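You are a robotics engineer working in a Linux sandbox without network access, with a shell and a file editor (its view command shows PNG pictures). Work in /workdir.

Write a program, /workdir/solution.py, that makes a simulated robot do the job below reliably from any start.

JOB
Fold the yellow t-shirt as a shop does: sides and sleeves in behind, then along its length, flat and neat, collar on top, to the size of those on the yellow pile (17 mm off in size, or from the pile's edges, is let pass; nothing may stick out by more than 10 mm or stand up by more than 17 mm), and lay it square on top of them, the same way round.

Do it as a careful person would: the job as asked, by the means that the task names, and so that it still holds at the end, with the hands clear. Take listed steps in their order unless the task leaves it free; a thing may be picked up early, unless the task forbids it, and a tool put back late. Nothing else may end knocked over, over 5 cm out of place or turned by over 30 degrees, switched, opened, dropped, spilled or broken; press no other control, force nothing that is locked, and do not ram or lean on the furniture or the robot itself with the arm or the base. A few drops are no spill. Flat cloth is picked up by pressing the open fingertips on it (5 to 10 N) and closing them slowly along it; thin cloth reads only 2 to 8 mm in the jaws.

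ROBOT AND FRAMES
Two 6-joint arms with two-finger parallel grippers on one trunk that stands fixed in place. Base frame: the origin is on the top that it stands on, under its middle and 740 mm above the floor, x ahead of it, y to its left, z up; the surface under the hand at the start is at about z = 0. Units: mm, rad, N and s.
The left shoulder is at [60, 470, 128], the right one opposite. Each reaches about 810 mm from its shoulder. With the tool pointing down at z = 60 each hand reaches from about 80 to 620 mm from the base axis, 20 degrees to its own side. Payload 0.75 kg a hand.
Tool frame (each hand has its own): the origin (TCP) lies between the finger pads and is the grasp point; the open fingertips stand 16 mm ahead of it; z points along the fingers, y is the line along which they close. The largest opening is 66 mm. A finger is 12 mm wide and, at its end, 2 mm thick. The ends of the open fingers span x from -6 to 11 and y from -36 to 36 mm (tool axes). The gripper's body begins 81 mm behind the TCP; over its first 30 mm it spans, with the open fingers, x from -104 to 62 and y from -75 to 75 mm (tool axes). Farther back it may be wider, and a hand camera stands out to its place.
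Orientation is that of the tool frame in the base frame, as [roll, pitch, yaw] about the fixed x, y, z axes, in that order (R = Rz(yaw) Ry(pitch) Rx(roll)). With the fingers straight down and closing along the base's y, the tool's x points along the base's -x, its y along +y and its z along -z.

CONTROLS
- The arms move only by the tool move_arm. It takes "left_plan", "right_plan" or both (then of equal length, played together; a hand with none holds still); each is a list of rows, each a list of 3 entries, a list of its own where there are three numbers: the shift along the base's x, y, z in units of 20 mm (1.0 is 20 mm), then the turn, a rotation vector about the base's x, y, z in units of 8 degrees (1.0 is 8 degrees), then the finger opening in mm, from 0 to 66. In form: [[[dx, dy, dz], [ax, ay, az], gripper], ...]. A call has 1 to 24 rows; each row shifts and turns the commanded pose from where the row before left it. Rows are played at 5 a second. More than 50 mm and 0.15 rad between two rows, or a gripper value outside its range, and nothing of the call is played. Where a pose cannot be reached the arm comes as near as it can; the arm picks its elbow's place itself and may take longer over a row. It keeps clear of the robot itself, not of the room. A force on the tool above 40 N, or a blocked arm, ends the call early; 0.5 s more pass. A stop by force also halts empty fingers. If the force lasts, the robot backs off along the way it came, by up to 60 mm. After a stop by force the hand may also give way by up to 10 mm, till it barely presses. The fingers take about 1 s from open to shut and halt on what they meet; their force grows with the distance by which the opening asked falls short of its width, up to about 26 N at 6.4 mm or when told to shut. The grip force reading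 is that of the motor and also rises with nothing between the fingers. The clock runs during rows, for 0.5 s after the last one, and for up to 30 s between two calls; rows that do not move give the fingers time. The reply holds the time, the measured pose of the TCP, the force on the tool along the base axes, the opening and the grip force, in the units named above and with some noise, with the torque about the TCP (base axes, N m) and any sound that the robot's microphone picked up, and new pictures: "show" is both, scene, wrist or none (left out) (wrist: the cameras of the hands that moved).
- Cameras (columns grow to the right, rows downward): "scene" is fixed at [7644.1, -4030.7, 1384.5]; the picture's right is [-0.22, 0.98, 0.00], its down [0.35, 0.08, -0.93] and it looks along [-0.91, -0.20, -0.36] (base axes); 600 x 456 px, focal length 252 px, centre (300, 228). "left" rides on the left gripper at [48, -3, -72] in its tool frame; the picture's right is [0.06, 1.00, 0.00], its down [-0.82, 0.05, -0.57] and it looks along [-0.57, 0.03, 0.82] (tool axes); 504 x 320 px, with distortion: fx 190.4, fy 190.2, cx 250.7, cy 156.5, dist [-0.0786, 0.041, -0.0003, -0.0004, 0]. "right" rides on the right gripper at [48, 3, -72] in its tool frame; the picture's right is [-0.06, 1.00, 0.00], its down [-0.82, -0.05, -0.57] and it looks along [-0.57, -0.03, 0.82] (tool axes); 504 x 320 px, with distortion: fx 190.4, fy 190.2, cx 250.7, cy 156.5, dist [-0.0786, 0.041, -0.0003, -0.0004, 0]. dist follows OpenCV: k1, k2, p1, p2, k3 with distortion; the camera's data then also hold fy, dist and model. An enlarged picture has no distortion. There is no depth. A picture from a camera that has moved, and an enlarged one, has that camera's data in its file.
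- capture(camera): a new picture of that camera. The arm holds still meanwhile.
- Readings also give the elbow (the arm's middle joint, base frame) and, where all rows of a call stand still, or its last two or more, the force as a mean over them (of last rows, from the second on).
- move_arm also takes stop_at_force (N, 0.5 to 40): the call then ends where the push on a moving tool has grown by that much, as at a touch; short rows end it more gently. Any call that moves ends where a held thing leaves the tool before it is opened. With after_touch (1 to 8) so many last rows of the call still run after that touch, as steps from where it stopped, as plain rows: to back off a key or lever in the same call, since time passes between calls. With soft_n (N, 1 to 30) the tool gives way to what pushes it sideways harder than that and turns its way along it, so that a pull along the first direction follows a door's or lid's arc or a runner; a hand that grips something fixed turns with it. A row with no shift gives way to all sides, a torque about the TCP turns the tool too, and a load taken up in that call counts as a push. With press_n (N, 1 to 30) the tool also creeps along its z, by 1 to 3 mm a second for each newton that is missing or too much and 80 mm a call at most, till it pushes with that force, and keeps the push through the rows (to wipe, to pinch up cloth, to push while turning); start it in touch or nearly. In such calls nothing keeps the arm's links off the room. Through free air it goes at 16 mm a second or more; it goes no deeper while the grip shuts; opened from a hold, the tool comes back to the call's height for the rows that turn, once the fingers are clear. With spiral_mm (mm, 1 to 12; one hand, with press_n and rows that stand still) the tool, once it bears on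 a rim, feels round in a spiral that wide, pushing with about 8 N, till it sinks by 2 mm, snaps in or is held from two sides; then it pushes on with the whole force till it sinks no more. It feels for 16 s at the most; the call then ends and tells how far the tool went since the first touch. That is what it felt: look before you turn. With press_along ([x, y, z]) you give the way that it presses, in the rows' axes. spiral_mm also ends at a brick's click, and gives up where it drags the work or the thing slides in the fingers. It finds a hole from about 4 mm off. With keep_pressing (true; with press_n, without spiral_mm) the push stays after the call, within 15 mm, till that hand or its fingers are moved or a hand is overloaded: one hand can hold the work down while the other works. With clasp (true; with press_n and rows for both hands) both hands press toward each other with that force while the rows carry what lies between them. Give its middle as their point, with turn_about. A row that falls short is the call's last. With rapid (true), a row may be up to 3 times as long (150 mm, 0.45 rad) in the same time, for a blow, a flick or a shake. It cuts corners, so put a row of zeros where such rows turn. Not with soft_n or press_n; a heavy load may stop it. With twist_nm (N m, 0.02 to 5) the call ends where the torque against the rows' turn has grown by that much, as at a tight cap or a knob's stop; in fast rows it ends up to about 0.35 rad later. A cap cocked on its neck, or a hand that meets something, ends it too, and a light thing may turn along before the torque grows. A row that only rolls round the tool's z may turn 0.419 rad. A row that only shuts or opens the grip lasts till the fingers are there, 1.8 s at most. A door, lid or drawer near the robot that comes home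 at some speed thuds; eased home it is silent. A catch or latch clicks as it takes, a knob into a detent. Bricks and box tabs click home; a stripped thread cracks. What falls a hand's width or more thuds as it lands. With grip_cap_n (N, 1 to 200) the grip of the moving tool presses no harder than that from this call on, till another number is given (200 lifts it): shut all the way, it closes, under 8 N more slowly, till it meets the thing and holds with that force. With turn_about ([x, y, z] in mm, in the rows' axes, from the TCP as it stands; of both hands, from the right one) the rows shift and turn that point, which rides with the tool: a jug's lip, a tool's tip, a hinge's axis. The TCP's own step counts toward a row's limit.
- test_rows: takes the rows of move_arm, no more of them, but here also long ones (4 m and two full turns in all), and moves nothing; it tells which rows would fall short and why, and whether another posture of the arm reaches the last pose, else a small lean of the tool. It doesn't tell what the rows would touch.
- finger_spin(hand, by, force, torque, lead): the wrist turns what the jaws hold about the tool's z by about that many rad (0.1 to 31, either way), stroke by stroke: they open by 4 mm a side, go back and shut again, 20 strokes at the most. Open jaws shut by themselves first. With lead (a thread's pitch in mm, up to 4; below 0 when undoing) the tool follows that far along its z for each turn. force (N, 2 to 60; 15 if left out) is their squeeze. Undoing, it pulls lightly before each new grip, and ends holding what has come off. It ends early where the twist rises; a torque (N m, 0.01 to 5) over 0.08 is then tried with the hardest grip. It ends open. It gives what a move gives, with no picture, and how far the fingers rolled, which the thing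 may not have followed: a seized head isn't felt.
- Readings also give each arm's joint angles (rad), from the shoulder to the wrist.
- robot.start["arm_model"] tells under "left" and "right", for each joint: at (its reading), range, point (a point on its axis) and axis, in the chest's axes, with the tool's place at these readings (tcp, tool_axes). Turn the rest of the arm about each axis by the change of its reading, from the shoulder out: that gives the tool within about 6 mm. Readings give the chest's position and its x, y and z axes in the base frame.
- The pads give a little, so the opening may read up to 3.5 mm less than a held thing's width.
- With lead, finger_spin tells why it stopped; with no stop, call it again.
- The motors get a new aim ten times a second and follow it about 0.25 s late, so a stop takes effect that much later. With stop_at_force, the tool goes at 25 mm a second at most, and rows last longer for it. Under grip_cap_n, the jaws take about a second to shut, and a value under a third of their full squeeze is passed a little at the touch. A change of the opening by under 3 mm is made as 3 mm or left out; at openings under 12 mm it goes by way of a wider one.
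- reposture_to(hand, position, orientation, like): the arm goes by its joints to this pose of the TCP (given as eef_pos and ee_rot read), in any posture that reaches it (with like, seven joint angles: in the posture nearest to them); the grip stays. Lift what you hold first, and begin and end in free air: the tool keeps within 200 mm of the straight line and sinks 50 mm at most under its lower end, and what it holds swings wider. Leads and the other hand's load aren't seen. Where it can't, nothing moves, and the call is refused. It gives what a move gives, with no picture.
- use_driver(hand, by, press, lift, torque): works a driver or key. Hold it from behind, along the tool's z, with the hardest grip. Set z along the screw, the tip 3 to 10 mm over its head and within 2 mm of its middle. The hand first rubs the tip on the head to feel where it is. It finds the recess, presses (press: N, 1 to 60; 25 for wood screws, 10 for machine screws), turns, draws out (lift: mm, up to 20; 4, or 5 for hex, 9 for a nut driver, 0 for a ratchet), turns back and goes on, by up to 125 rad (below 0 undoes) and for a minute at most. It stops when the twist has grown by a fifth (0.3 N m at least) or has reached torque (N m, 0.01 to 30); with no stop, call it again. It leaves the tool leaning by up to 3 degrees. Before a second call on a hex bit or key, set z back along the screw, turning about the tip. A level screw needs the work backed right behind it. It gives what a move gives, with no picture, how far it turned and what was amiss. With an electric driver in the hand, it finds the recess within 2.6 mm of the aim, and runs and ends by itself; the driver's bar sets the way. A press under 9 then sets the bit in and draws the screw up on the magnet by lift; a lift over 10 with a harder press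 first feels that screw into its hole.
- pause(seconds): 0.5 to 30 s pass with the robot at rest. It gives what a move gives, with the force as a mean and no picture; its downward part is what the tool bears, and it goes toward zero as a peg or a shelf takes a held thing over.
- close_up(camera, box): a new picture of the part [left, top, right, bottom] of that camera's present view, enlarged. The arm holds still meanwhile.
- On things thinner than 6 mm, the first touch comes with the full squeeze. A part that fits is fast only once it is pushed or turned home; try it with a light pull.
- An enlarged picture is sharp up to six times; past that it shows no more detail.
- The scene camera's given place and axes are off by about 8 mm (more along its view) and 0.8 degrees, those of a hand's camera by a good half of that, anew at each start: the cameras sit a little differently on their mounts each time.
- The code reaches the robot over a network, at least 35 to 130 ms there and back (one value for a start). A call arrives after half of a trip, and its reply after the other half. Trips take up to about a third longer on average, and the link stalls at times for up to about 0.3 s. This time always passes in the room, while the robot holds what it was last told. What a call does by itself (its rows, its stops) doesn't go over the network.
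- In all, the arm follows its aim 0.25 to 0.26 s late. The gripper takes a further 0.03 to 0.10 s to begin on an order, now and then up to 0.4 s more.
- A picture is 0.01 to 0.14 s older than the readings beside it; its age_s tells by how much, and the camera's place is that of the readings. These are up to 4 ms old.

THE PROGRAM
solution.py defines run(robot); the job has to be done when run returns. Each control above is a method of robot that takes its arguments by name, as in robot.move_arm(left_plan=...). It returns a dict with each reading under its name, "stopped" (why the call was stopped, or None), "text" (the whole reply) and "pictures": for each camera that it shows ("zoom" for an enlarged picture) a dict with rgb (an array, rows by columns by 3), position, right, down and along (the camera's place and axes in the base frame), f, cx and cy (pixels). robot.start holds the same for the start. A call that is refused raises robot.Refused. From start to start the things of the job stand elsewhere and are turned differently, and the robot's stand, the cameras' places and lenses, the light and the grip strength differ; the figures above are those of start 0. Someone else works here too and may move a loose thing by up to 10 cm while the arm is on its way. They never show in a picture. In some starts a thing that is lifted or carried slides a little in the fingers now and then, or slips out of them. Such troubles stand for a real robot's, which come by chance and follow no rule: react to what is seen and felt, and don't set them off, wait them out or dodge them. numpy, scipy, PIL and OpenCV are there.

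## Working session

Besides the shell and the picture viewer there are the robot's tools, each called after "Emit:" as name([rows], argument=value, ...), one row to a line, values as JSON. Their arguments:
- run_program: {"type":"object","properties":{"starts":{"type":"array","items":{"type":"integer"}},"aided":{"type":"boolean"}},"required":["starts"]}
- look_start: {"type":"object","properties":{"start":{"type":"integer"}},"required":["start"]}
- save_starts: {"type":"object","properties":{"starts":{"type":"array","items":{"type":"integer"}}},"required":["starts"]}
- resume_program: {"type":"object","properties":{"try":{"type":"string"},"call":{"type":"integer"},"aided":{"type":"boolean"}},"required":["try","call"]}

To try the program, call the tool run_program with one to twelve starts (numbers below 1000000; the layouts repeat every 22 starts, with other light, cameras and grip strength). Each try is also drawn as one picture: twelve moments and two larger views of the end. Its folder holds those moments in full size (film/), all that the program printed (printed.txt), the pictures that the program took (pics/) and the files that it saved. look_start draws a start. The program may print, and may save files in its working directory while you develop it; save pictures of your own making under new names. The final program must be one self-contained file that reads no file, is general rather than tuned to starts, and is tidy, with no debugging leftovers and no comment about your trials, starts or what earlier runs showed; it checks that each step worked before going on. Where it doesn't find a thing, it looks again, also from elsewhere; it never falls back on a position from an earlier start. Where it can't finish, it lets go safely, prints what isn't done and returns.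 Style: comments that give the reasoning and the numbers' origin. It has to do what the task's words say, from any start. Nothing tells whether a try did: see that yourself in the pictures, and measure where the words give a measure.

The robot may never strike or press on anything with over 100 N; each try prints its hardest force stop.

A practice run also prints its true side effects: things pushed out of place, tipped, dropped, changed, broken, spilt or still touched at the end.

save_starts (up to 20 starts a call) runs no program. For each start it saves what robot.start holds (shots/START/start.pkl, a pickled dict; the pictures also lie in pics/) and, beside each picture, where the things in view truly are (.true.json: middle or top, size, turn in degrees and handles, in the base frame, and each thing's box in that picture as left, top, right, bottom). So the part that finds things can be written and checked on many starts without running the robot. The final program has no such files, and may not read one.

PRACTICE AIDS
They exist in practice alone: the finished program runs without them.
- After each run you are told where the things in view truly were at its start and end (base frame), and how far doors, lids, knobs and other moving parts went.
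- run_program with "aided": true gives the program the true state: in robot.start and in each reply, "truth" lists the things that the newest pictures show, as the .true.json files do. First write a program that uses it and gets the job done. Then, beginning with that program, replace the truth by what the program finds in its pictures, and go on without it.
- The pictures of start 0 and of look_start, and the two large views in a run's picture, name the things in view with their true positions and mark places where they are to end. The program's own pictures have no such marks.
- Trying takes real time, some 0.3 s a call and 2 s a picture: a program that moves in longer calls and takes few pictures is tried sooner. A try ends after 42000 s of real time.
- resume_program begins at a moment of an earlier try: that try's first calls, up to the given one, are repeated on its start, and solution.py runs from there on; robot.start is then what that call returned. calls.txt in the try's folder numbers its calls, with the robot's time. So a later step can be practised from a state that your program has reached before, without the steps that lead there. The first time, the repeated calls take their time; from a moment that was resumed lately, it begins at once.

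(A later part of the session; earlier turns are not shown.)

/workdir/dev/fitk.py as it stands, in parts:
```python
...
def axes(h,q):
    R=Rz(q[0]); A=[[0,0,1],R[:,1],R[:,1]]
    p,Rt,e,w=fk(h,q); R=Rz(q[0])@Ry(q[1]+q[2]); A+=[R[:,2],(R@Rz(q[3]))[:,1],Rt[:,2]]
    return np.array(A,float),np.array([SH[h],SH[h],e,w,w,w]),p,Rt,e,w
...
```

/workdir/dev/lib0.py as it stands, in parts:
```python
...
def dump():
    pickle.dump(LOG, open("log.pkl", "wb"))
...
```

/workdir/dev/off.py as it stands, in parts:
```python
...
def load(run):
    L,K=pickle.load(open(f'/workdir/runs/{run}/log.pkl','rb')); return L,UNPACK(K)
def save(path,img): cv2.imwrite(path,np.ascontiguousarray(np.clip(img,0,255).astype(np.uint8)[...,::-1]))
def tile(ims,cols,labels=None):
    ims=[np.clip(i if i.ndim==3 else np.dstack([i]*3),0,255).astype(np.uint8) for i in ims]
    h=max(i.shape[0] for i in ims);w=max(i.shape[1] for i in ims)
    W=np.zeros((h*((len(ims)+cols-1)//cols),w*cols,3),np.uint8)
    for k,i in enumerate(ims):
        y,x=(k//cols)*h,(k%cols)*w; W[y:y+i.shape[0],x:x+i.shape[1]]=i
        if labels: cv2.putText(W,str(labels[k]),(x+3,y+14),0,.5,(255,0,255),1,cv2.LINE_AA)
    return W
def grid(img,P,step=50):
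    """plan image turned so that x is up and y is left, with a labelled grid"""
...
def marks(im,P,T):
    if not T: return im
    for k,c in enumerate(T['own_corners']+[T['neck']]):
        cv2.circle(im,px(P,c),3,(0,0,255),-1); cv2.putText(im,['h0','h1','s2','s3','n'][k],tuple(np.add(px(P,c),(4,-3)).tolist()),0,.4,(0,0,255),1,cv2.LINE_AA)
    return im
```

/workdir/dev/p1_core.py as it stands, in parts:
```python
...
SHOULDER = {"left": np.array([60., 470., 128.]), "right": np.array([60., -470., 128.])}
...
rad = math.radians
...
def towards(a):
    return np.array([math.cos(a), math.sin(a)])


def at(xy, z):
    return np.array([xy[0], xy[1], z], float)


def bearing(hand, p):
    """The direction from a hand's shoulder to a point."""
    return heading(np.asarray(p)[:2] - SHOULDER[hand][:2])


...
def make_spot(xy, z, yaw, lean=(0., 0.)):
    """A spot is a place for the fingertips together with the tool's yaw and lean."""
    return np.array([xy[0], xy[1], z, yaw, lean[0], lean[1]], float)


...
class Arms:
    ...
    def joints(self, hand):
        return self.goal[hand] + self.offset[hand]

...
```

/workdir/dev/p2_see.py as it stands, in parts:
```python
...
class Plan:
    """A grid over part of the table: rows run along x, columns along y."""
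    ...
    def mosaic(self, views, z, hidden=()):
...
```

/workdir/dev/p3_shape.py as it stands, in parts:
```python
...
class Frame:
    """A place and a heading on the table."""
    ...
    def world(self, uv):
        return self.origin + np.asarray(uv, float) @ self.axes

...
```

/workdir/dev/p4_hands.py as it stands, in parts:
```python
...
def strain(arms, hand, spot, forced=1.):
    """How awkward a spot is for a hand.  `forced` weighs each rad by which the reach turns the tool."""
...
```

View /tmp/a.png

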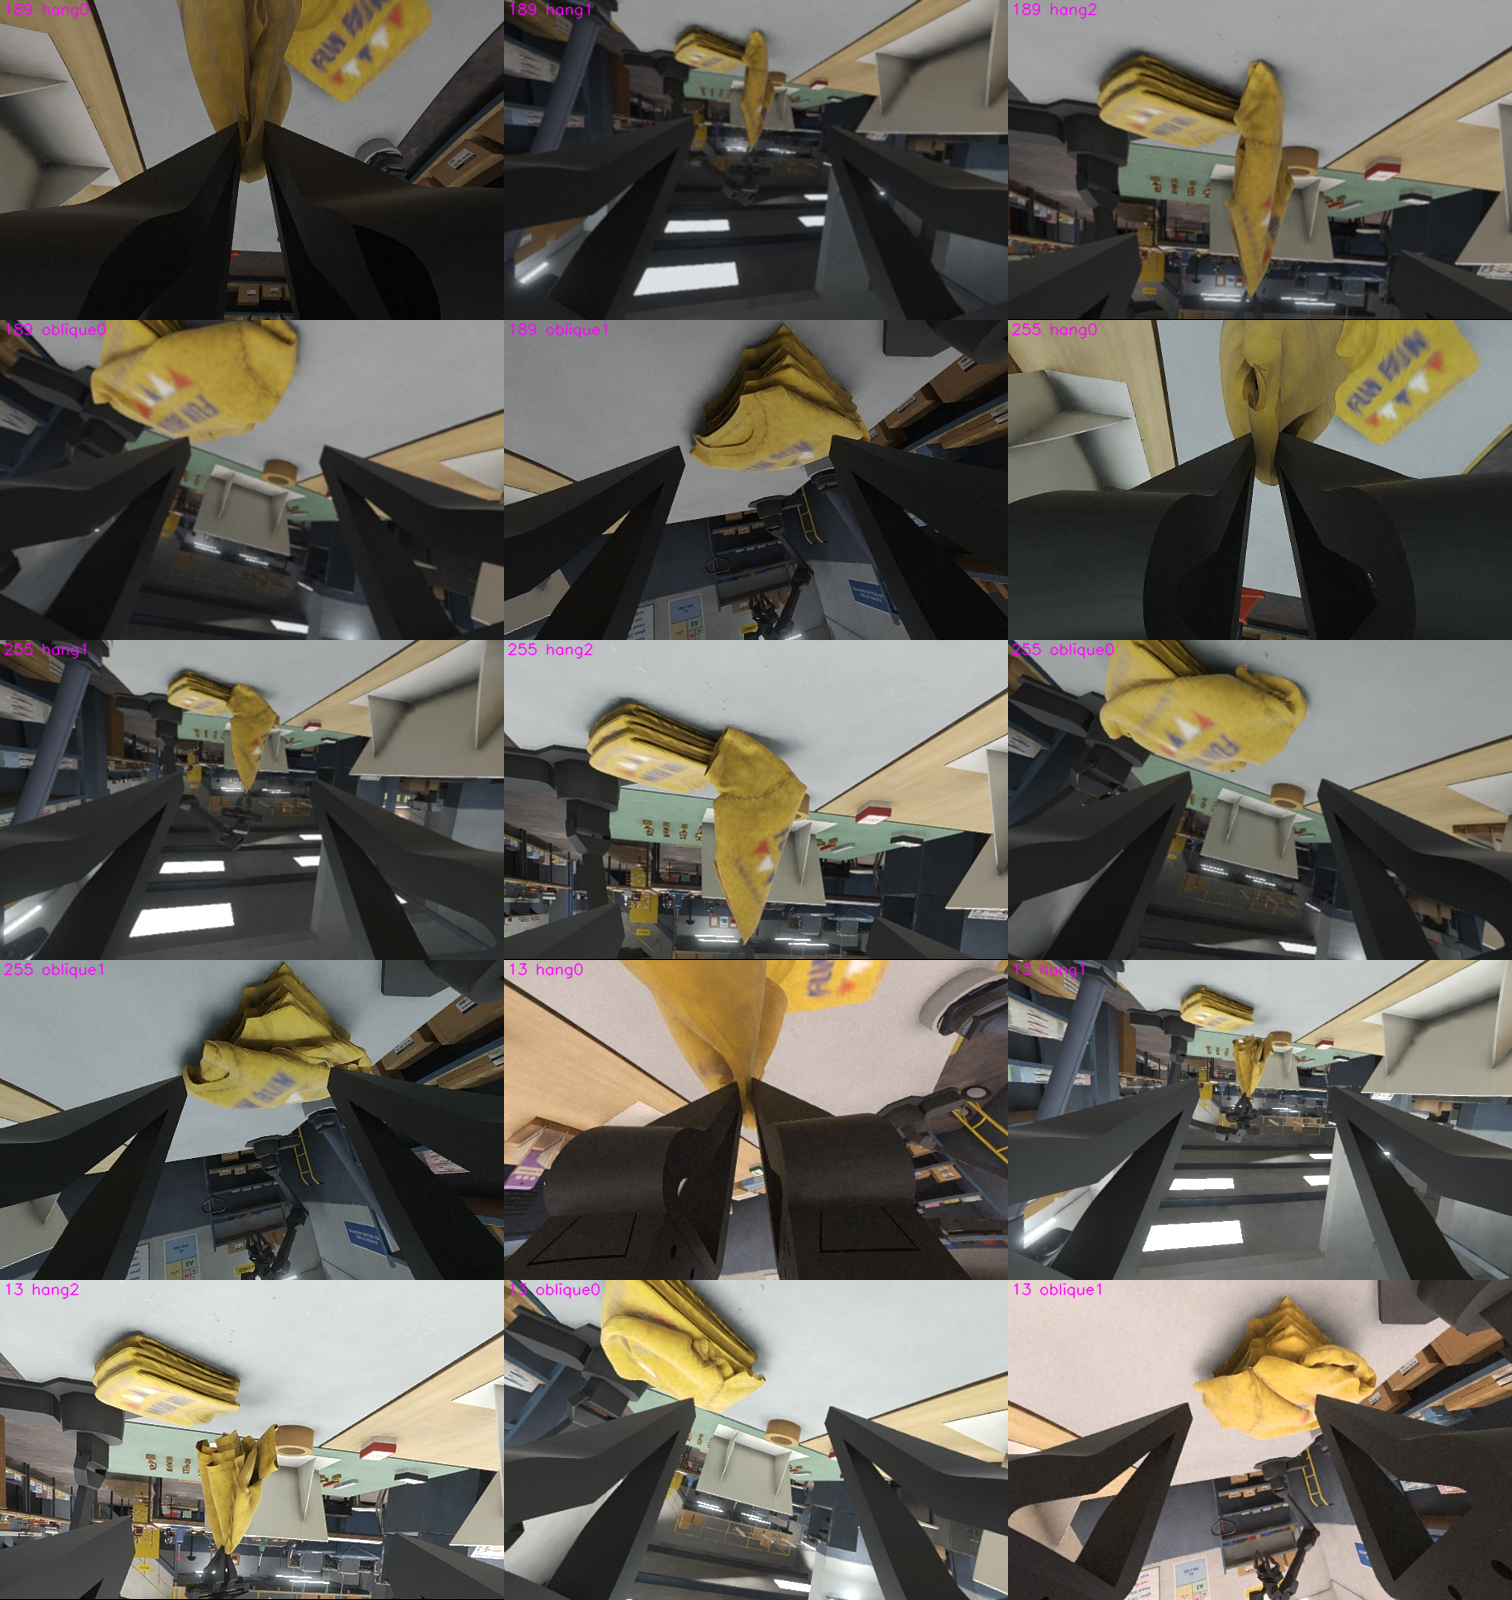

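```bash
cd /workdir/dev; cat > t14.py <<'E'
from off import *
R=sys.argv[1]; S=[int(x) for x in sys.argv[2].split(',')]; keys=sys.argv[3].split(',')
ims=[];lab=[]
for s in S:
    L,K=load(f'{R}_start{s}')
    for key in keys:
        if key=='two0' and 'two1' in K: key='two1'
        P=Plan((255,-265) if key=='pile' else (360,90),np.array([240,175]),.9)
        m=P.mosaic(K[key],72 if key=='pile' else 6)[0] if K.get(key) else np.zeros(P.shape+(3,))
        g=m[...,:2].mean(2); m=m*(1+1.2*(g-cv2.GaussianBlur(g,(0,0),14))/np.maximum(g,30))[...,None]
        T=K.get(key+'_T')
        ims.append(marks(grid(m*.95,P,100),P,T)); lab.append(f'{s} {key} {T["top_z"] if T else ""}')
save('/tmp/a.png',tile(ims,len(keys),lab))
E
python3 t14.py 016 189,101,13 two0,side0,side1,side4; which gcc cc g++ clang; python3 - <<'E'
import json,glob,math
for s in range(22):
    T=json.load(open(f'/workdir/shots/{s}/pics/000_scene.true.json'))['things']
    F=[t for t in T if t['name'].startswith('folded')]
    if not F: print(s,None);continue
    f=max(F,key=lambda t:t['centre'][2]); y=[t for t in T if t['name']=='yellow t-shirt']
    print(s,f['centre'],round(f['yaw']+90),len(F),y[0]['centre'] if y else None)
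print(F)
E
```

```text
0 None
1 None
2 [255.0, -171.0, 52.0] 8 3 None
3 [175.0, -168.0, 52.0] -8 1 [75.0, 173.0, 24.0]
4 [222.0, -191.0, 52.0] 23 3 [45.0, 149.0, 24.0]
5 [197.0, -212.0, 52.0] -34 3 [175.0, 26.0, 24.0]
6 None
7 [230.0, -160.0, 10.0] -11 1 [133.0, 127.0, 24.0]
8 [239.0, -199.0, 52.0] -36 3 None
9 None
10 None
11 None
12 [84.0, -222.0, 52.0] 8 3 [128.0, 125.0, 24.0]
13 [229.0, -265.0, 52.0] -28 3 [195.0, 89.0, 24.0]
14 None
15 None
16 [253.0, -103.0, 52.0] -13 3 [72.0, 226.0, 24.0]
17 None
18 [251.0, -228.0, 52.0] 29 3 [174.0, 44.0, 24.0]
19 [123.0, -232.0, 52.0] 3 3 [195.0, 70.0, 24.0]
20 [252.0, -115.0, 52.0] -33 3 [118.0, 148.0, 24.0]
21 None
[]which: no gcc in (/usr/local/sbin:/usr/local/bin:/usr/sbin:/usr/bin:/sbin:/bin)
which: no cc in (/usr/local/sbin:/usr/local/bin:/usr/sbin:/usr/bin:/sbin:/bin)
which: no g++ in (/usr/local/sbin:/usr/local/bin:/usr/sbin:/usr/bin:/sbin:/bin)
which: no clang in (/usr/local/sbin:/usr/local/bin:/usr/sbin:/usr/bin:/sbin:/bin)
```

View /tmp/a.png

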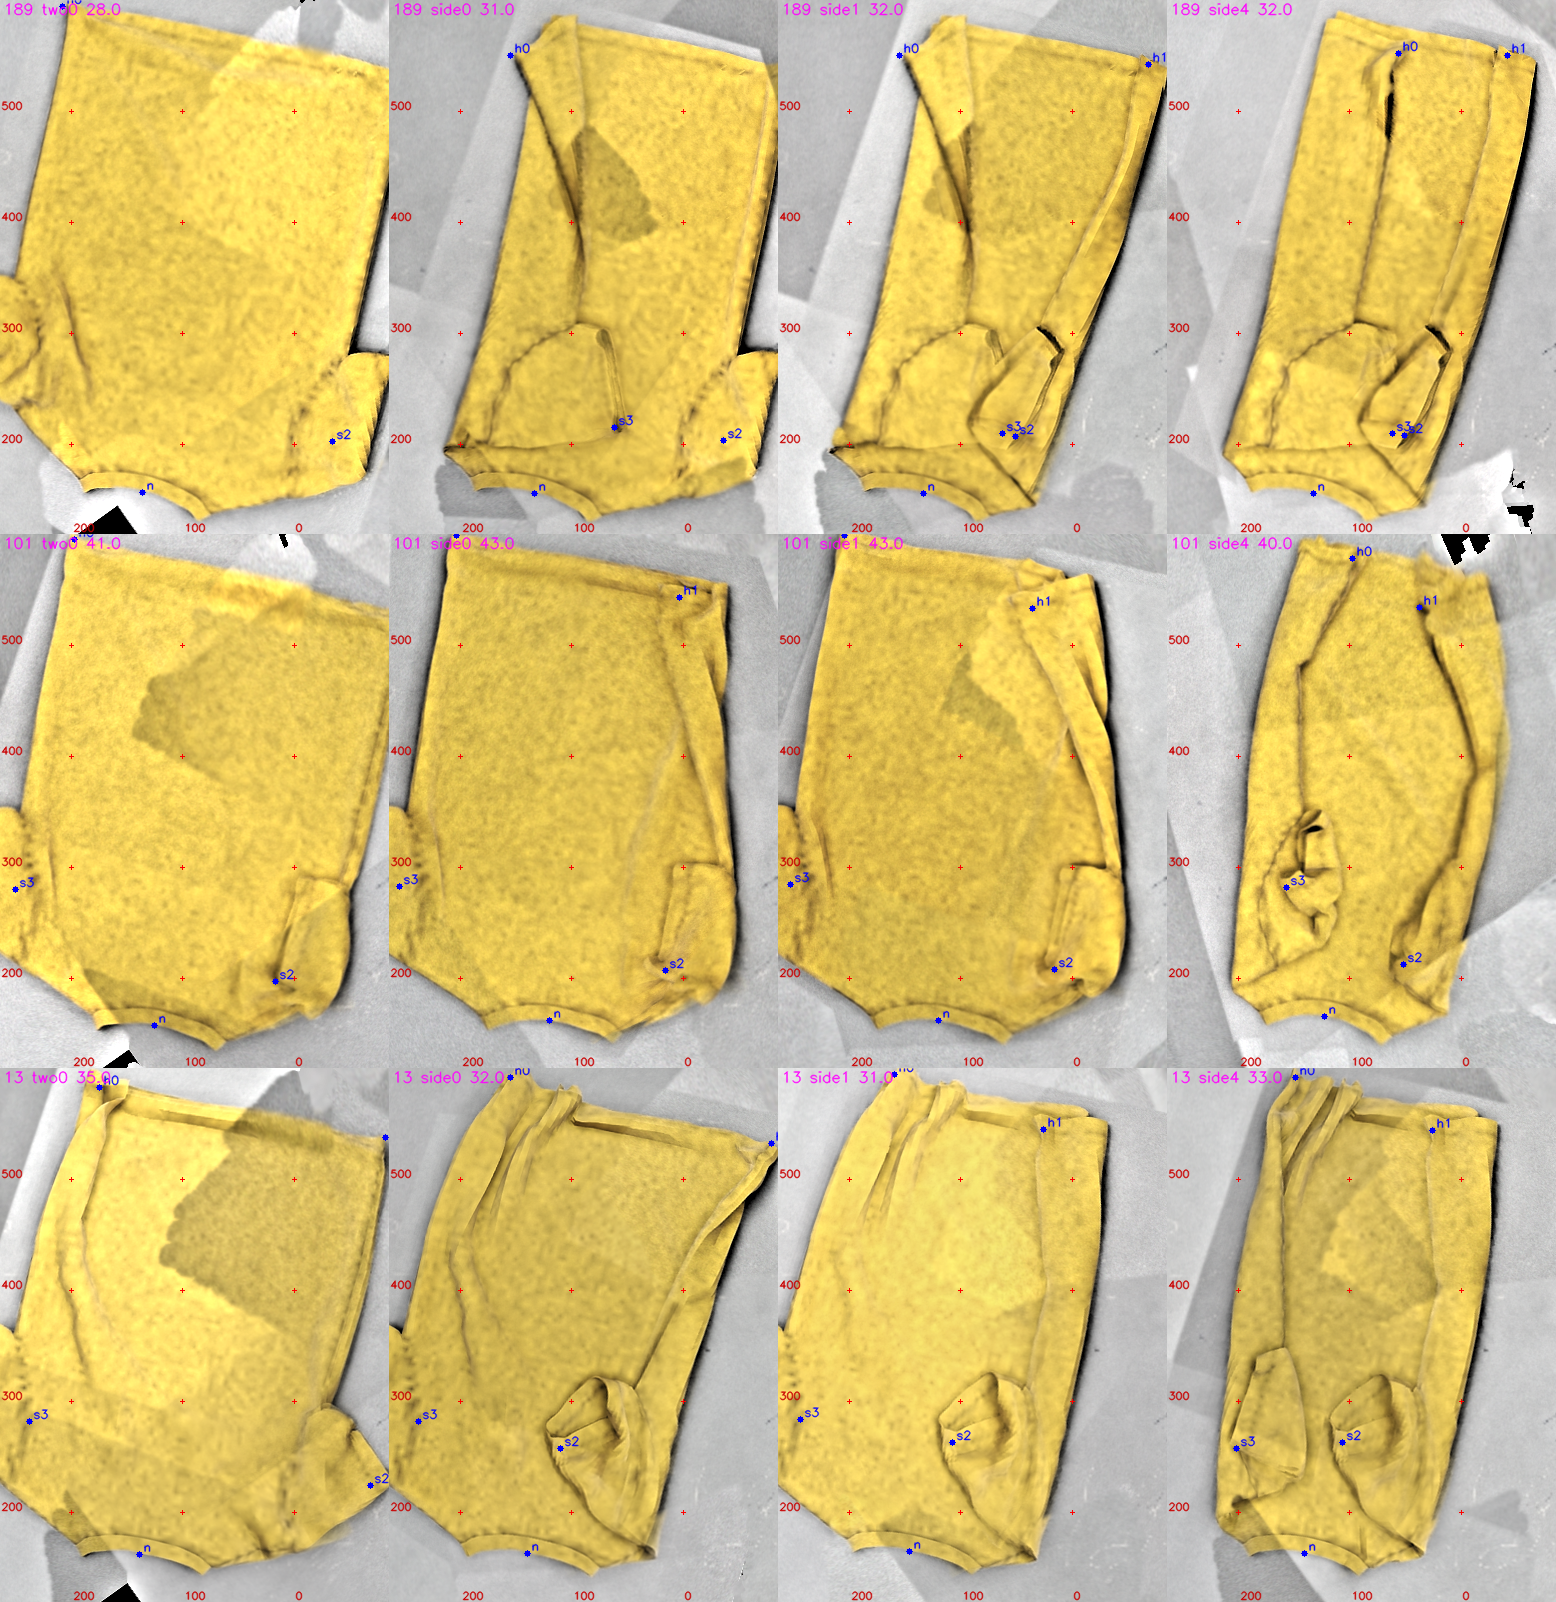

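```bash
cd /workdir/dev; cat > t15.py <<'E'
from off import *
piles={}
for s in range(22):
    L,K=load(f'012_start{s}' if s<11 else f'013_start{s}')
    F=[t for c,a,r in L for t in r.get('truth') or [] if t['name'].startswith('folded')]
    Y=[t for c,a,r in L for t in r.get('truth') or [] if t['name']=='yellow t-shirt']
    f=max(F,key=lambda t:t['centre'][2]); piles[s]=(f['centre'][0],f['centre'][1],(f['yaw']+90+180)%360-180,Y[-1]['centre'][0],Y[-1]['centre'][1])
    print(s,piles[s], sorted({(t['name'],tuple(t['centre']),t['yaw']) for t in F}) if s<3 else '')
json.dump(piles,open('piles.json','w'))
for s in (13,35,57,79,101,123,145,167,189,211,233,255):
    L,K=load(f'016_start{s}')
    F=[t for c,a,r in L for t in r.get('truth') or [] if t['name'].startswith('folded')]
    print(s,sorted({(tuple(t['centre']),t['yaw']) for t in F}))
print(F[0])
print({t['name'] for c,a,r in L for t in r.get('truth') or []})
E
python3 t15.py; grep -n STOPPED ../runs/016_start*/log.txt | cut -c1-260
```

```text
0 (167.0, -211.0, 31.0, 137.0, 153.0) [('folded yellow t-shirt', (166.0, -216.0, 31.0), -58.0), ('folded yellow t-shirt', (167.0, -211.0, 52.0), -59.0), ('folded yellow t-shirt', (174.0, -218.0, 10.0), -60.0)]
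1 (197.0, -209.0, -19.0, 175.0, 46.0) [('folded yellow t-shirt', (194.0, -212.0, 31.0), -108.0), ('folded yellow t-shirt', (197.0, -209.0, 52.0), -109.0), ('folded yellow t-shirt', (198.0, -218.0, 10.0), -111.0)]
2 (255.0, -171.0, 8.0, 111.0, 208.0) [('folded yellow t-shirt', (255.0, -176.0, 31.0), -81.0), ('folded yellow t-shirt', (255.0, -171.0, 52.0), -82.0), ('folded yellow t-shirt', (262.0, -182.0, 10.0), -84.0)]
3 (175.0, -168.0, -8.0, 75.0, 173.0) 
4 (222.0, -191.0, 23.0, 45.0, 149.0) 
5 (197.0, -212.0, -34.0, 175.0, 26.0) 
6 (203.0, -176.0, -13.0, 170.0, 146.0) 
7 (226.0, -151.0, -9.0, 133.0, 127.0) 
8 (239.0, -199.0, -36.0, 176.0, 233.0) 
9 (125.0, -231.0, -7.0, 161.0, 97.0) 
10 (201.0, -210.0, -6.0, 124.0, 121.0) 
11 (165.0, -272.0, -12.0, 139.0, 141.0) 
12 (84.0, -222.0, 8.0, 128.0, 125.0) 
13 (229.0, -265.0, -28.0, 195.0, 89.0) 
14 (127.0, -186.0, 18.0, 168.0, 168.0) 
15 (40.0, -208.0, 24.0, 9.0, 161.0) 
16 (253.0, -103.0, -13.0, 72.0, 226.0) 
17 (38.0, 229.0, -170.0, 20.0, -179.0) 
18 (251.0, -228.0, 29.0, 174.0, 44.0) 
19 (123.0, -232.0, 3.0, 195.0, 70.0) 
20 (252.0, -115.0, -33.0, 118.0, 148.0) 
21 (-15.0, -245.0, 14.0, 90.0, 178.0) 
13 [((225.0, -260.0, 31.0), -117.0), ((228.0, -268.0, 10.0), -120.0), ((229.0, -265.0, 52.0), -118.0)]
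35 [((225.0, -260.0, 31.0), -117.0), ((228.0, -268.0, 10.0), -120.0), ((229.0, -265.0, 52.0), -118.0)]
57 [((225.0, -260.0, 31.0), -117.0), ((228.0, -268.0, 10.0), -120.0), ((229.0, -265.0, 52.0), -118.0)]
79 [((225.0, -260.0, 31.0), -117.0), ((228.0, -268.0, 10.0), -120.0), ((229.0, -265.0, 52.0), -118.0)]
101 [((225.0, -260.0, 31.0), -117.0), ((228.0, -268.0, 10.0), -120.0), ((229.0, -265.0, 52.0), -118.0)]
123 [((225.0, -260.0, 31.0), -117.0), ((228.0, -268.0, 10.0), -120.0), ((229.0, -265.0, 52.0), -118.0)]
145 [((225.0, -260.0, 31.0), -117.0), ((228.0, -268.0, 10.0), -120.0), ((229.0, -265.0, 52.0), -118.0)]
167 [((225.0, -260.0, 31.0), -117.0), ((228.0, -268.0, 10.0), -120.0), ((229.0, -265.0, 52.0), -118.0)]
189 [((225.0, -260.0, 31.0), -117.0), ((228.0, -268.0, 10.0), -120.0), ((229.0, -265.0, 52.0), -118.0)]
211 [((225.0, -260.0, 31.0), -117.0), ((228.0, -268.0, 10.0), -120.0), ((229.0, -265.0, 52.0), -118.0)]
233 [((225.0, -260.0, 31.0), -117.0), ((228.0, -268.0, 10.0), -120.0), ((229.0, -265.0, 52.0), -118.0)]
255 [((225.0, -260.0, 31.0), -117.0), ((228.0, -268.0, 10.0), -120.0), ((229.0, -265.0, 52.0), -118.0)]
{'name': 'folded yellow t-shirt', 'centre': [229.0, -265.0, 52.0], 'size': [189.0, 229.0, 21.0], 'yaw': -118.0, 'tilt': 0, 'foot_top_z': [42.0, 62.0]}
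{'tape roll', 'folded yellow t-shirt', 'yellow t-shirt', 'forme leaflet', 'card box'}
../runs/016_start123/log.txt:158:#262 t=213.2 wall=2722 rapid |l n=6 [556.4 130.8 176.1] e=[ 334. -259. -218.] w=30.0 Fz=-9.4 |r n=6 [499.6 -51.  154.6] e=[ 290.  311. -243.] w=30.0 Fz=-2.6 STOPPED stopped in row 3 (right hand): the force on the tool passed it
../runs/016_start255/log.txt:70:#121 t=113.2 wall=1599  |l n=9 [538.1 156.   29.9] e=[ 9. 42. 17.] w=0.0 Fz=-1.5 |r n=9 [203.4 -27.4  61.5] e=[ -18. -118.   49.] w=3.5 Fz=-1.0 STOPPED stopped in row 4 (left hand): the held thing left the tool; the comman
../runs/016_start57/log.txt:88:#147 t=135.7 wall=1866  |r n=8 [545.8 -34.8  15.5] e=[  7. -26.  -2.] w=0.0 Fz=-0.8 STOPPED stopped in row 4 (right hand): the held thing left the tool; the comma
```

```bash
cd /workdir/dev; sed -n 135,166p ../runs/016_start123/log.txt | cut -c1-330; echo; grep -n -A12 "^half {" ../runs/016_start57/log.txt | cut -c1-250; cat ../runs/016_start123/calls.txt | sed -n 255,266p | cut -c1-300
```

```text
#228 t=189.1 wall=2414 rapid |l n=6 [173.1  27.8 107.4] e=[-0. -3.  0.] w=31.8 Fz=5.1
#229 t=190.2 wall=2416  |l n=3 [172.9  28.5  35.8] e=[-0. -2. -1.] w=31.8 Fz=5.0
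#231 t=192.7 wall=2468  |l n=9 [177.1  43.2   4. ] e=[ 0. -1.  7.] w=5.5 Fz=1.9
pinched {'left': ([177.1, 43.2, 4.0], 5.5)}
#232 t=194.3 wall=2517  |l n=5 [178.9  57.4  13.5] e=[-0.  2.  1.] w=3.3 Fz=-3.9
#234 t=196.6 wall=2567  |l n=8 [186.2  76.6 120.2] e=[ 2.  0. -1.] w=24.4 Fz=-7.2
#235 t=198.2 wall=2571 rapid |l n=5 [224.9 209.5 417.2] e=[ 3. -1.  3.] w=65.9 Fz=-9.3 |r n=5 [296.8 -93.4 345.8] e=[ 4.  4. -3.] w=65.9 Fz=-10.6
#241 t=200.3 wall=2578 rapid |l n=5 [320.8 200.4 314. ] e=[ 4. -2.  0.] w=65.9 Fz=2.6 |r n=5 [ 349.5 -127.7  252.8] e=[ 2.  1. -1.] w=65.9 Fz=4.0
side4 open 0.58 top 38.0 centre [359.0, 90.0, 9.0] [[582.0, 86.0, 19.0], [538.0, -20.0, 24.0], [241.0, 129.0, 11.0], [300.0, 156.0, 18.0]] [179.0, 134.0, 2.0] corners [[213.0, 221.0, 16.0], [162.0, 37.0, 12.0], [551.0, -48.0, 6.0], [600.0, 118.0, 3.0]]
yoke [589.03  43.58] 160.32350120844123 2.494901
final spare [166.09 138.27] -13.4 
 [ 1.  0.  2.  3.  4.  5.  6.  7.  7.  7.  4. -0. -8.] 
 [16. 17. 19. 20. 22. 24. 23. 26. 26. 24. 20. 13.  5.]
half {'left': np.float64(422.251650991164), 'right': np.float64(399.46029720589917)} {'left': (array([606.09, 106.75,   3.  ,   4.74,  -0.08,  -0.81]), array([-13.49,  -0.37]), np.float64(1.2102412516753551)), 'right': (array([551.98, -23.75,   3.  ,   1.34,   0.04,   0.62]), array([-13.13,   3.13]), np.float64(0.240499088828694
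#252 t=203.2 wall=2589 rapid |l n=4 [605.4 112.3 107.4] e=[-0.  6. -1.] w=65.9 Fz=-2.2
#253 t=204.4 wall=2591 rapid |l n=3 [605.2 108.9 106. ] e=[-1.  2. -2.] w=29.6 Fz=-2.3 |r n=3 [548.8 -25.2 105.9] e=[-3. -1. -2.] w=30.0 Fz=-2.9
TIGHT arms 111 pole 343 intrusion 103 joints 0.11
#254 t=205.7 wall=2595 rapid |l n=3 [605.6 109.1  37.7] e=[-0.  2. -0.] w=29.6 Fz=3.4 |r n=3 [553.2 -24.1  36.1] e=[ 1. -0. -2.] w=30.0 Fz=5.1
TIGHT arms 105 pole 339 intrusion 213 joints 0.03
#257 t=208.6 wall=2652  |l n=10 [597.  102.8   7.7] e=[ 4. -3. 16.] w=0.0 Fz=2.9 |r n=10 [542.8 -19.5   7.7] e=[ 4.  1. 16.] w=4.4 Fz=3.9
pinched {'left': ([597.0, 102.8, 7.7], 0.0), 'right': ([542.8, -19.5, 7.7], 4.4)}
#258 t=210.1 wall=2684  |l n=2 [581.9 107.4  31.4] e=[ 1. -2. -4.] w=0.0 Fz=-4.1 |r n=2 [526.9 -19.4  30. ] e=[-2. -1. -5.] w=1.9 Fz=-3.0
#261 t=212.2 wall=2720  |l n=6 [584.3 107.1 130.4] e=[ 3. -2. -5.] w=30.0 Fz=3.1 |r n=6 [527.2 -16.4 128.4] e=[-2.  2. -7.] w=30.0 Fz=-5.2
#262 t=213.2 wall=2722 rapid |l n=6 [556.4 130.8 176.1] e=[ 334. -259. -218.] w=30.0 Fz=-9.4 |r n=6 [499.6 -51.  154.6] e=[ 290.  311. -243.] w=30.0 Fz=-2.6 STOPPED stopped in row 3 (right hand): the force on the tool passed its limit 
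#263 t=215.1 wall=2725 rapid |l n=6 [263.4 235.3 409.3] e=[ 10. -10.  -5.] w=65.9 Fz=12.5 |r n=6 [ 352.5 -153.5  330.4] e=[10. 12. -4.] w=65.9 Fz=11.5
#270 t=217.0 wall=2731 rapid |l n=4 [368.9 153.2 228.8] e=[ 8. -9. -5.] w=65.9 Fz=6.7
half open 0.58 top 38.0 centre [363.0, 88.0, 8.0] [[583.0, 77.0, 17.0], [533.0, -30.0, 13.0], [246.0, 128.0, 12.0], [306.0, 157.0, 18.0]] [183.0, 140.0, 2.0] corners [[221.0, 225.0, 17.0], [166.0, 35.0, 13.0], [542.0, -50.0, 12.0], [598.0, 102.0, 3.0]]
half {'left': np.float64(408.4240245073096), 'right': np.float64(398.0012828211064)} {'left': (array([592.64, 109.96,   3.  ,   4.74,  -0.09,  -0.61]), array([-13.49,  -0.37]), np.float64(0.8677665083502463)), 'right': (array([550.56, -23.41,   3.  ,   1.34,   0.04,   0.62]), array([-13.13,   3.13]), np.float64(0.241135644512222
#274 t=218.9 wall=2736 rapid |l n=4 [596.2 106.5  99.1] e=[ 4. -3. -9.] w=65.9 Fz=-1.6
#275 t=220.4 wall=2739 rapid |l n=4 [596.7 105.8  99.6] e=[ 4. -4. -9.] w=30.0 Fz=-5.8 |r n=4 [556.3 -12.5 102.1] e=[ 5. 11. -6.] w=30.0 Fz=-1.7
#276 t=221.6 wall=2743  |l n=3 [600.7 104.7  29.4] e=[ 8. -5. -9.] w=30.0 Fz=1.3 |r n=3 [556.3 -15.3  34.3] e=[ 5.  8. -4.] w=30.0 Fz=5.3
#279 t=224.4 wall=2796  |l n=10 [581.9 105.6   6.8] e=[ 2. -4. 14.] w=1.1 Fz=2.6 |r n=10 [541.  -18.2   5.7] e=[ 3.  2. 14.] w=3.3 Fz=1.3

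116:half {'left': np.float64(417.46106504139317), 'right': np.float64(397.1557784768578)} {'left': (array([594.93, 124.52,   3.  ,   4.85,  -0.03,  -0.5 ]), array([-13.36,  -1.91]), np.float64(0.7795793558434492)), 'right': (array([558.53, -11.6 ,   
117-#180 t=157.3 wall=2119 rapid |l n=3 [601.1 119.4 109.8] e=[ 6. -5.  2.] w=65.5 Fz=-3.3
118-#181 t=158.7 wall=2121 rapid |l n=4 [601.  118.8 105.8] e=[ 6. -6. -2.] w=30.4 Fz=3.4 |r n=4 [559.4 -12.2 109.2] e=[ 1. -1.  1.] w=29.6 Fz=-2.2
119-#182 t=159.9 wall=2123  |l n=3 [603.5 120.4  43.4] e=[ 8. -4.  5.] w=30.4 Fz=5.0 |r n=3 [563.  -11.4  37.9] e=[ 4.  0. -0.] w=29.6 Fz=1.3
120-#185 t=162.8 wall=2190  |l n=10 [581.6 119.8   8.5] e=[-0. -3. 15.] w=0.0 Fz=7.6 |r n=10 [546.2  -6.5   8.1] e=[ 1.  3. 17.] w=1.7 Fz=2.6
121-pinched {'left': ([581.6, 119.8, 8.5], 0.0), 'right': ([546.2, -6.5, 8.1], 1.7)}
122-#186 t=163.8 wall=2221  |l n=2 [565.4 124.3  26.3] e=[-5.  0. -9.] w=0.0 Fz=-3.2 |r n=2 [532.4  -7.2  30.8] e=[-3.  2. -4.] w=1.7 Fz=-7.0
123-#189 t=165.8 wall=2270  |l n=6 [567.4 124.6 126.7] e=[-3.  1. -8.] w=29.9 Fz=1.3 |r n=6 [533.6  -7.8 124.4] e=[ -1.   1. -11.] w=29.6 Fz=-5.9
124-#190 t=167.6 wall=2275 rapid |l n=6 [223.9 393.5 389.8] e=[-2. -4. -2.] w=29.9 Fz=8.2 |r n=6 [ 207.7 -356.7  395.4] e=[3. 6. 4.] w=29.6 Fz=10.3
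125-#191 t=169.1 wall=2277 rapid |l n=4 [251.5 242.  410.9] e=[-1. -4. -3.] w=66.1 Fz=-14.7 |r n=4 [ 300.  -185.9  430.9] e=[-1.  6.  2.] w=65.8 Fz=-18.4
126-#198 t=171.0 wall=2283 rapid |l n=4 [356.7 164.8 227.9] e=[-4.  2. -6.] w=66.1 Fz=5.5 |r n=4 [ 345.5 -124.4  254.6] e=[-2.  4.  1.] w=65.8 Fz=6.0
127-half open 0.54 top 40.0 centre [361.0, 79.0, 8.0] [[566.0, 144.0, 11.0], [541.0, -18.0, 11.0], [258.0, 64.0, 12.0], [250.0, 89.0, 23.0]] [169.0, 102.0, 2.0] corners [[191.0, 193.0, 10.0], [159.0, 33.0, 8.0], [553.0, -46.0, 11.0], [587.0, 138.0, 2
128:half {'left': np.float64(413.890842484215), 'right': np.float64(393.8183554511576)} {'left': (array([591.38, 124.95,   3.  ,   4.85,  -0.03,  -0.5 ]), array([-13.36,  -1.91]), np.float64(0.784287093713567)), 'right': (array([555.22, -11.2 ,   3. 
129-#208 t=173.5 wall=2291 rapid |l n=3 [584.2 131.8 101.5] e=[-7.  7. -6.] w=66.1 Fz=-3.1
130-#209 t=174.7 wall=2293 rapid |l n=3 [585.1 127.1 102.3] e=[-6.  2. -6.] w=29.9 Fz=-3.1 |r n=3 [553.5 -13.5 105.4] e=[-2. -2. -2.] w=29.6 Fz=-2.3
131-#210 t=175.9 wall=2295  |l n=3 [585.5 124.4  33.6] e=[-6. -1. -4.] w=29.9 Fz=-0.7 |r n=3 [556.2 -13.5  36.4] e=[ 1. -2. -2.] w=29.6 Fz=2.8
132-#213 t=178.7 wall=2349  |l n=10 [582.5 122.2   5.8] e=[ 4. -1. 13.] w=2.0 Fz=3.8 |r n=10 [543.8  -4.    9.4] e=[ 2.  6. 18.] w=0.9 Fz=3.6
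133-pinched {'left': ([582.5, 122.2, 5.8], 2.0), 'right': ([543.8, -4.0, 9.4], 0.9)}
134-#214 t=179.7 wall=2381  |l n=2 [567.4 125.4  30. ] e=[ 1.  1. -5.] w=2.0 Fz=-3.6 |r n=2 [526.8  -3.9  32.6] e=[-5.  4. -2.] w=0.6 Fz=-6.4
135-#217 t=181.8 wall=2432  |l n=6 [568.8 124.6 131.3] e=[ 2.  0. -4.] w=29.9 Fz=1.1 |r n=6 [530.2  -5.3 127.6] e=[-2.  3. -7.] w=29.6 Fz=2.8
136-#218 t=183.8 wall=2435 rapid |l n=6 [225.8 398.5 397.5] e=[-0.  1.  6.] w=29.9 Fz=7.8 |r n=6 [ 203.  -354.2  395. ] e=[-2.  8.  3.] w=29.6 Fz=9.8
137-#219 t=185.3 wall=2438 rapid |l n=4 [254.8 247.4 417.9] e=[2. 2. 4.] w=65.8 Fz=-13.4 |r n=4 [ 300.4 -182.3  433.2] e=[-1. 10.  4.] w=65.5 Fz=-18.3
138-#226 t=187.2 wall=2445 rapid |l n=4 [359.8 159.2 234.1] e=[-1. -3.  0.] w=65.8 Fz=1.1 |r n=4 [ 345.1 -123.7  252.7] e=[-2.  5. -1.] w=65.5 Fz=6.6
139-half open 0.55 top 40.0 centre [362.0, 79.0, 8.0] [[566.0, 142.0, 12.0], [540.0, -17.0, 12.0], [258.0, 65.0, 12.0], [250.0, 89.0, 23.0]] [169.0, 102.0, 2.0] corners [[191.0, 193.0, 10.0], [159.0, 33.0, 8.0], [553.0, -47.0, 11.0], [587.0, 135.0, 9
140-packet [[   5.55 -106.93]
255 205.8 s close_up
256 205.9 s close_up
257 208.6 s move_arm
258 210.1 s move_arm
259 210.2 s close_up
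260 210.2 s close_up
261 212.2 s move_arm
262 213.2 s move_arm
263 215.1 s move_arm
264 215.1 s capture
265 215.2 s close_up
266 215.3 s close_up
```

```bash
cd /workdir/dev; cat > t16.py <<'E'
from off import *
piles=json.load(open('piles.json'))
class A0:
    skyline=staticmethod(lambda p:np.full(len(p),85.))
    intrusion=Arms.intrusion
A=A0()
def best(hand,p):
    # least trouble over all tool directions
    out=(1e9,None)
    b=bearing(hand,p)
    for lean in (0,20,35,50,62,75,88):
        for way in (range(-90,91,15) if lean else [0]):
            for yaw in (0,):
                s=make_spot(p,p[2],b+rad(way)+rad(yaw),rad(lean)*towards(b+rad(way)))
                c=strain(A,hand,s,0)
                if c<out[0]-.3: out=(c,lean,way)
    return out
for s,(x,y,th,hx,hy) in piles.items():
    F=Frame((x,y),rad(th)); far='left' if y<0 else 'right'
    sg=1 if F.axes[1][1]*-y>0 else -1
    r=[]
    for u,z in ((-105,280),(-50,220),(20,150),(85,85)):
        p=at(F.world((u,sg*72)),z); c=best(far,p); r.append(f'{np.linalg.norm(p-SHOULDER[far]):4.0f} c={c[0]:3.0f} l={c[1]:2d} w={c[2]:3d}')
    print(f'{s:>2} {x:4.0f} {y:4.0f} {th:4.0f} | '+' | '.join(r))
E
python3 t16.py
```

```text
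 0  167 -211   31 |  691 c=  0 l=50 w=-45 |  652 c=  0 l=35 w=-15 |  616 c=  0 l= 0 w=  0 |  595 c=  0 l= 0 w=  0
 1  197 -209  -19 |  600 c=  0 l=20 w=-45 |  612 c=  0 l= 0 w=  0 |  643 c=  0 l= 0 w=  0 |  684 c=  0 l= 0 w=  0
 2  255 -171    8 |  609 c=  0 l= 0 w=  0 |  599 c=  0 l= 0 w=  0 |  603 c=  0 l= 0 w=  0 |  621 c=  0 l= 0 w=  0
 3  175 -168   -8 |  573 c=  0 l=35 w=-60 |  572 c=  0 l= 0 w=  0 |  588 c=  0 l= 0 w=  0 |  617 c=  0 l= 0 w=  0
 4  222 -191   23 |  655 c=  0 l=35 w=-45 |  627 c=  0 l= 0 w=  0 |  607 c=  0 l= 0 w=  0 |  602 c=  0 l= 0 w=  0
 5  197 -212  -34 |  591 c=  0 l= 0 w=  0 |  617 c=  0 l= 0 w=  0 |  663 c=  0 l= 0 w=  0 |  715 c=  0 l= 0 w=  0
 6  203 -176  -13 |  576 c=  0 l=20 w=-60 |  583 c=  0 l= 0 w=  0 |  608 c=  0 l= 0 w=  0 |  644 c=  0 l= 0 w=  0
 7  226 -151   -9 |  560 c=  0 l=20 w=-60 |  564 c=  0 l= 0 w=  0 |  587 c=  0 l= 0 w=  0 |  622 c=  0 l= 0 w=  0
 8  239 -199  -36 |  586 c=  0 l= 0 w=  0 |  616 c=  0 l= 0 w=  0 |  667 c=  0 l= 0 w=  0 |  723 c=  0 l= 0 w=  0
 9  125 -231   -7 |  636 c=  1 l=50 w=-75 |  631 c=  0 l=35 w=-45 |  639 c=  0 l= 0 w=  0 |  661 c=  0 l= 0 w=  0
10  201 -210   -6 |  618 c=  0 l=20 w=-60 |  618 c=  0 l= 0 w=  0 |  634 c=  0 l= 0 w=  0 |  661 c=  0 l= 0 w=  0
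11  165 -272  -12 |  668 c=  0 l=35 w=-45 |  671 c=  0 l= 0 w=  0 |  690 c=  0 l= 0 w=  0 |  720 c=  0 l= 0 w=  0
12   84 -222    8 |  659 c=  1 l=75 w= 60 |  635 c=  0 l=50 w=-60 |  619 c=  0 l=20 w=-60 |  618 c=  0 l= 0 w=  0
13  229 -265  -28 |  650 c=  0 l= 0 w=  0 |  673 c=  0 l= 0 w=  0 |  716 c=  0 l= 0 w=  0 |  765 c=  0 l=20 w=  0
14  127 -186   18 |  641 c=  1 l=75 w=-60 |  610 c=  1 l=35 w=-75 |  585 c=  0 l= 0 w=  0 |  577 c=  0 l= 0 w=  0
15   40 -208   24 |  688 c=  0 l=50 w= 30 |  646 c=  0 l=62 w= 60 |  605 c=  1 l=50 w=-90 |  580 c=  0 l=20 w=-60
16  253 -103  -13 |  514 c=  0 l= 0 w=  0 |  525 c=  0 l= 0 w=  0 |  557 c=  0 l= 0 w=  0 |  600 c=  0 l= 0 w=  0
17   38  229 -170 |  671 c=  0 l= 0 w=  0 |  645 c=  0 l=20 w= 15 |  626 c=  1 l=35 w= 75 |  622 c=  1 l=50 w=-75
18  251 -228   29 |  706 c=  0 l= 0 w=  0 |  675 c=  0 l= 0 w=  0 |  649 c=  0 l= 0 w=  0 |  638 c=  0 l= 0 w=  0
19  123 -232    3 |  655 c=  1 l=50 w=-75 |  639 c=  0 l=35 w=-45 |  634 c=  0 l= 0 w=  0 |  643 c=  0 l= 0 w=  0
20  252 -115  -33 |  512 c=  0 l= 0 w=  0 |  540 c=  0 l= 0 w=  0 |  591 c=  0 l= 0 w=  0 |  648 c=  0 l= 0 w=  0
21  -15 -245   14 |  714 c=  0 l=50 w= 15 |  678 c=  0 l=35 w= 45 |  645 c=  1 l=62 w=-60 |  626 c=  0 l=20 w=-60
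```

```bash
cd /workdir/dev; cat > t17.py <<'E'
from off import *
R=sys.argv[1]; S=[int(x) for x in sys.argv[2].split(',')]; key0=sys.argv[3]
c=eval(sys.argv[4]); half=np.array(eval(sys.argv[5])); cell=float(sys.argv[6]); cols=int(sys.argv[7]); z=float(sys.argv[8]) if len(sys.argv)>8 else 6
ims=[];lab=[]
for s in S:
    L,K=load(f'{R}_start{s}')
    key=key0
    if key.endswith('*'): key=max([k for k in K if k.startswith(key[:-1]) and not k.endswith('_T')],default='none')
    P=Plan(c,half,cell)
    m=P.mosaic(K[key],z)[0] if K.get(key) else np.zeros(P.shape+(3,))
    g=m[...,:2].mean(2); m=m*(1+1.2*(g-cv2.GaussianBlur(g,(0,0),12/cell))/np.maximum(g,30))[...,None]
    T=K.get(key+'_T')
    ims.append(marks(grid(m*.95,P,100),P,T)); lab.append(f'{s} {key} {T["top_z"] if T else ""} '+(str([int(c[2]) for c in T["own_corners"]]) if T else ''))
save('/tmp/a.png',tile(ims,cols,lab))
E
ALL=13,35,57,79,101,123,145,167,189,211,233,255; python3 t17.py 016 $ALL 'two*' 260,105 150,260 1.0 3
```

```text
(no output)
```

View /tmp/a.png

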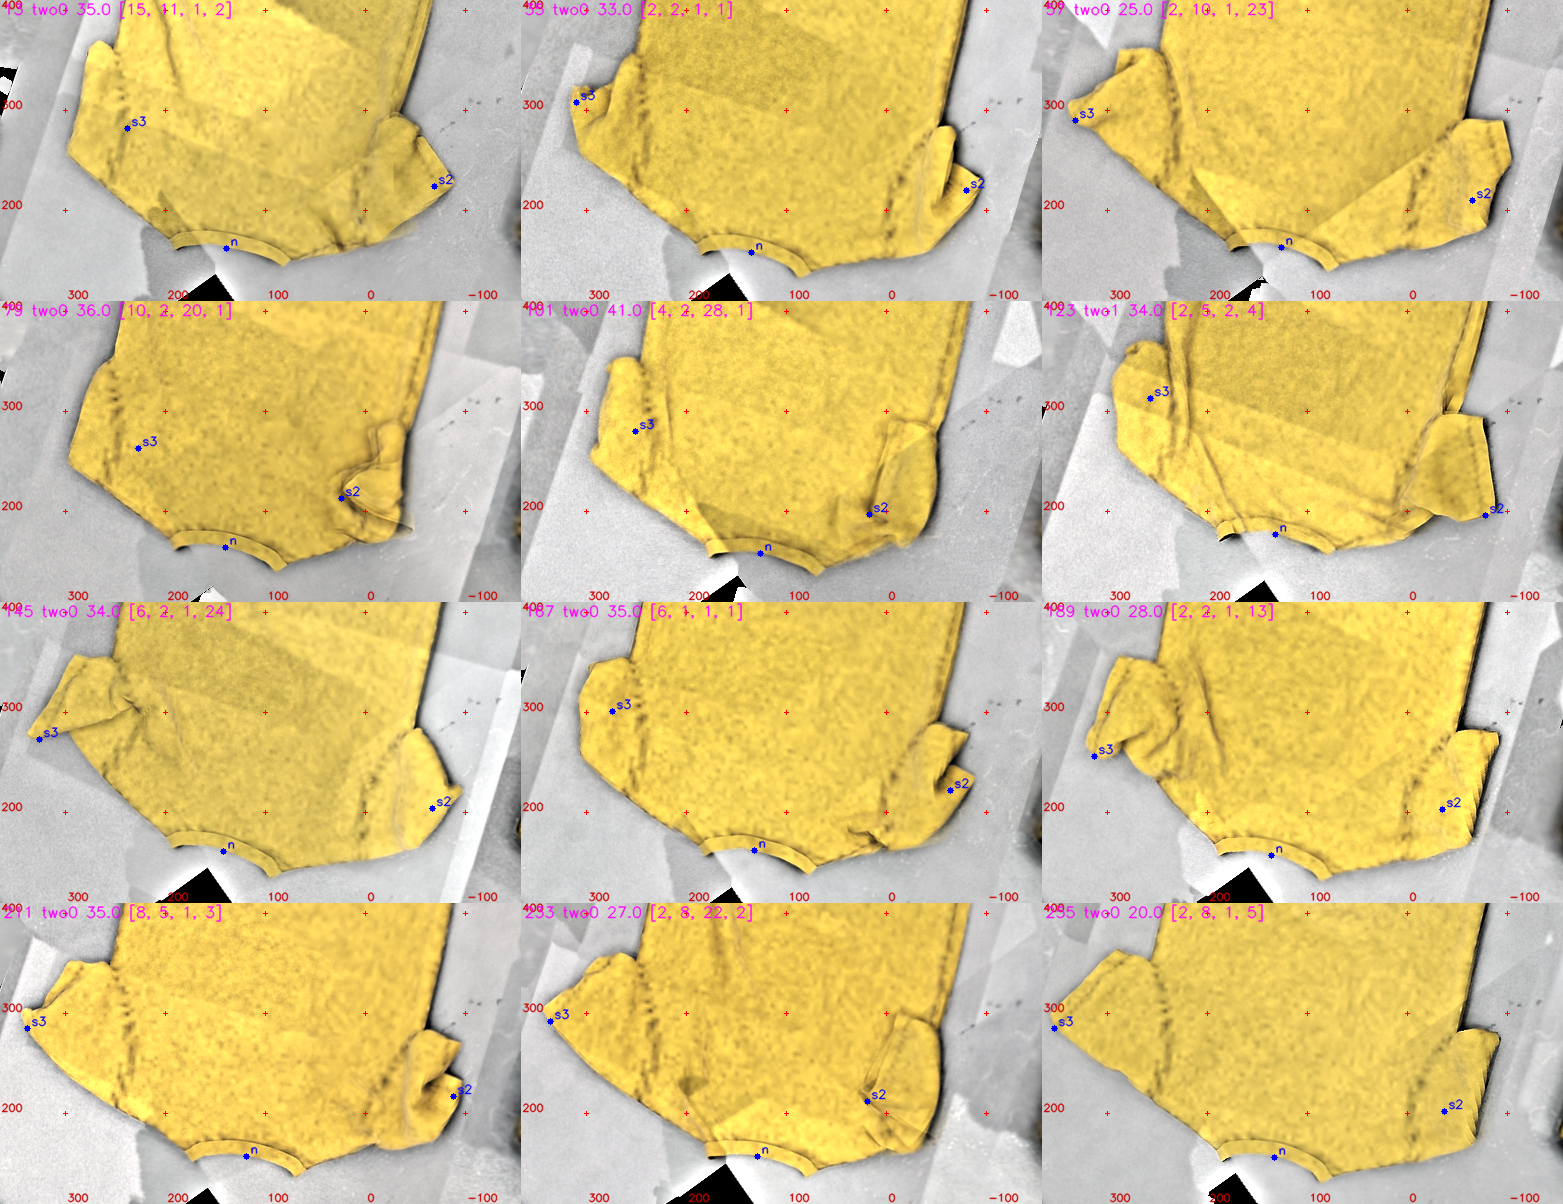

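```bash
cd /workdir/dev; cat > t18.py <<'E'
from off import *
import time
def relief(P,views,zs,win=5.):
    groups={}
    for v in views: groups.setdefault((v.hand,tuple(v.joints.round(3))),[]).append(v)
    sc=[]
    for z in zs:
        ims=[]
        for g in groups.values():
            lay=[P.lay(v,z) for v in g]
            w=np.array([l[1] for l in lay]).astype(float)**6; 
            gs=np.array([np.log(l[0][...,:2].mean(2).clip(5)) for l in lay])
            hp=np.array([cv2.GaussianBlur(x,(0,0),1.0/P.cell)-cv2.GaussianBlur(x,(0,0),4/P.cell) for x in gs])
            a=((hp*w).sum(0)/(w.sum(0)+1e-30)).astype(np.float32); ok=(np.max([l[1] for l in lay],0)>.1).astype(np.float32)
            a=a/np.sqrt(cv2.GaussianBlur(a*a,(0,0),win/P.cell)+1e-6)
            ims.append((a*ok,ok))
        num=0;den=0
        for (a,oa),(b,ob) in itertools.combinations(ims,2):
            num=num+a*b; den=den+oa*ob
        sc.append(cv2.GaussianBlur(num,(0,0),win/P.cell)/(cv2.GaussianBlur(den,(0,0),win/P.cell)+.2))
    sc=np.array(sc); return np.array(zs)[sc.argmax(0)],sc.max(0),len(groups)
if __name__=='__main__':
    R=sys.argv[1]; S=[int(x) for x in sys.argv[2].split(',')]; key=sys.argv[3]
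    ims=[];lab=[]
    for s in S:
        L,K=load(f'{R}_start{s}'); T=K[key+'_T']; t=time.time()
        P=Plan(T['centre'],np.array([150,140]),1.25)
        H,q,n=relief(P,K[key],np.arange(-4,70,2.))
        m=P.mosaic(K[key],18)[0]
        g=m[...,:2].mean(2); m=m*(1+1.2*(g-cv2.GaussianBlur(g,(0,0),12))/np.maximum(g,30))[...,None]
        c=cv2.applyColorMap(np.clip(H*4,0,255).astype(np.uint8),cv2.COLORMAP_TURBO)[...,::-1]*np.clip(q/.5,0,1)[...,None]
        ims+=[marks(grid(m*.95,P,100),P,T),grid(c,P,100)]; lab+=[f'{s} {T["top_z"]}',f'n={n} {time.time()-t:.0f}s']
    save('/tmp/a.png',tile(ims,6,lab))
E
ALL=13,35,57,79,101,123,145,167,189,211,233,255; python3 t18.py 016 $ALL half
```

```text
(no output)
```

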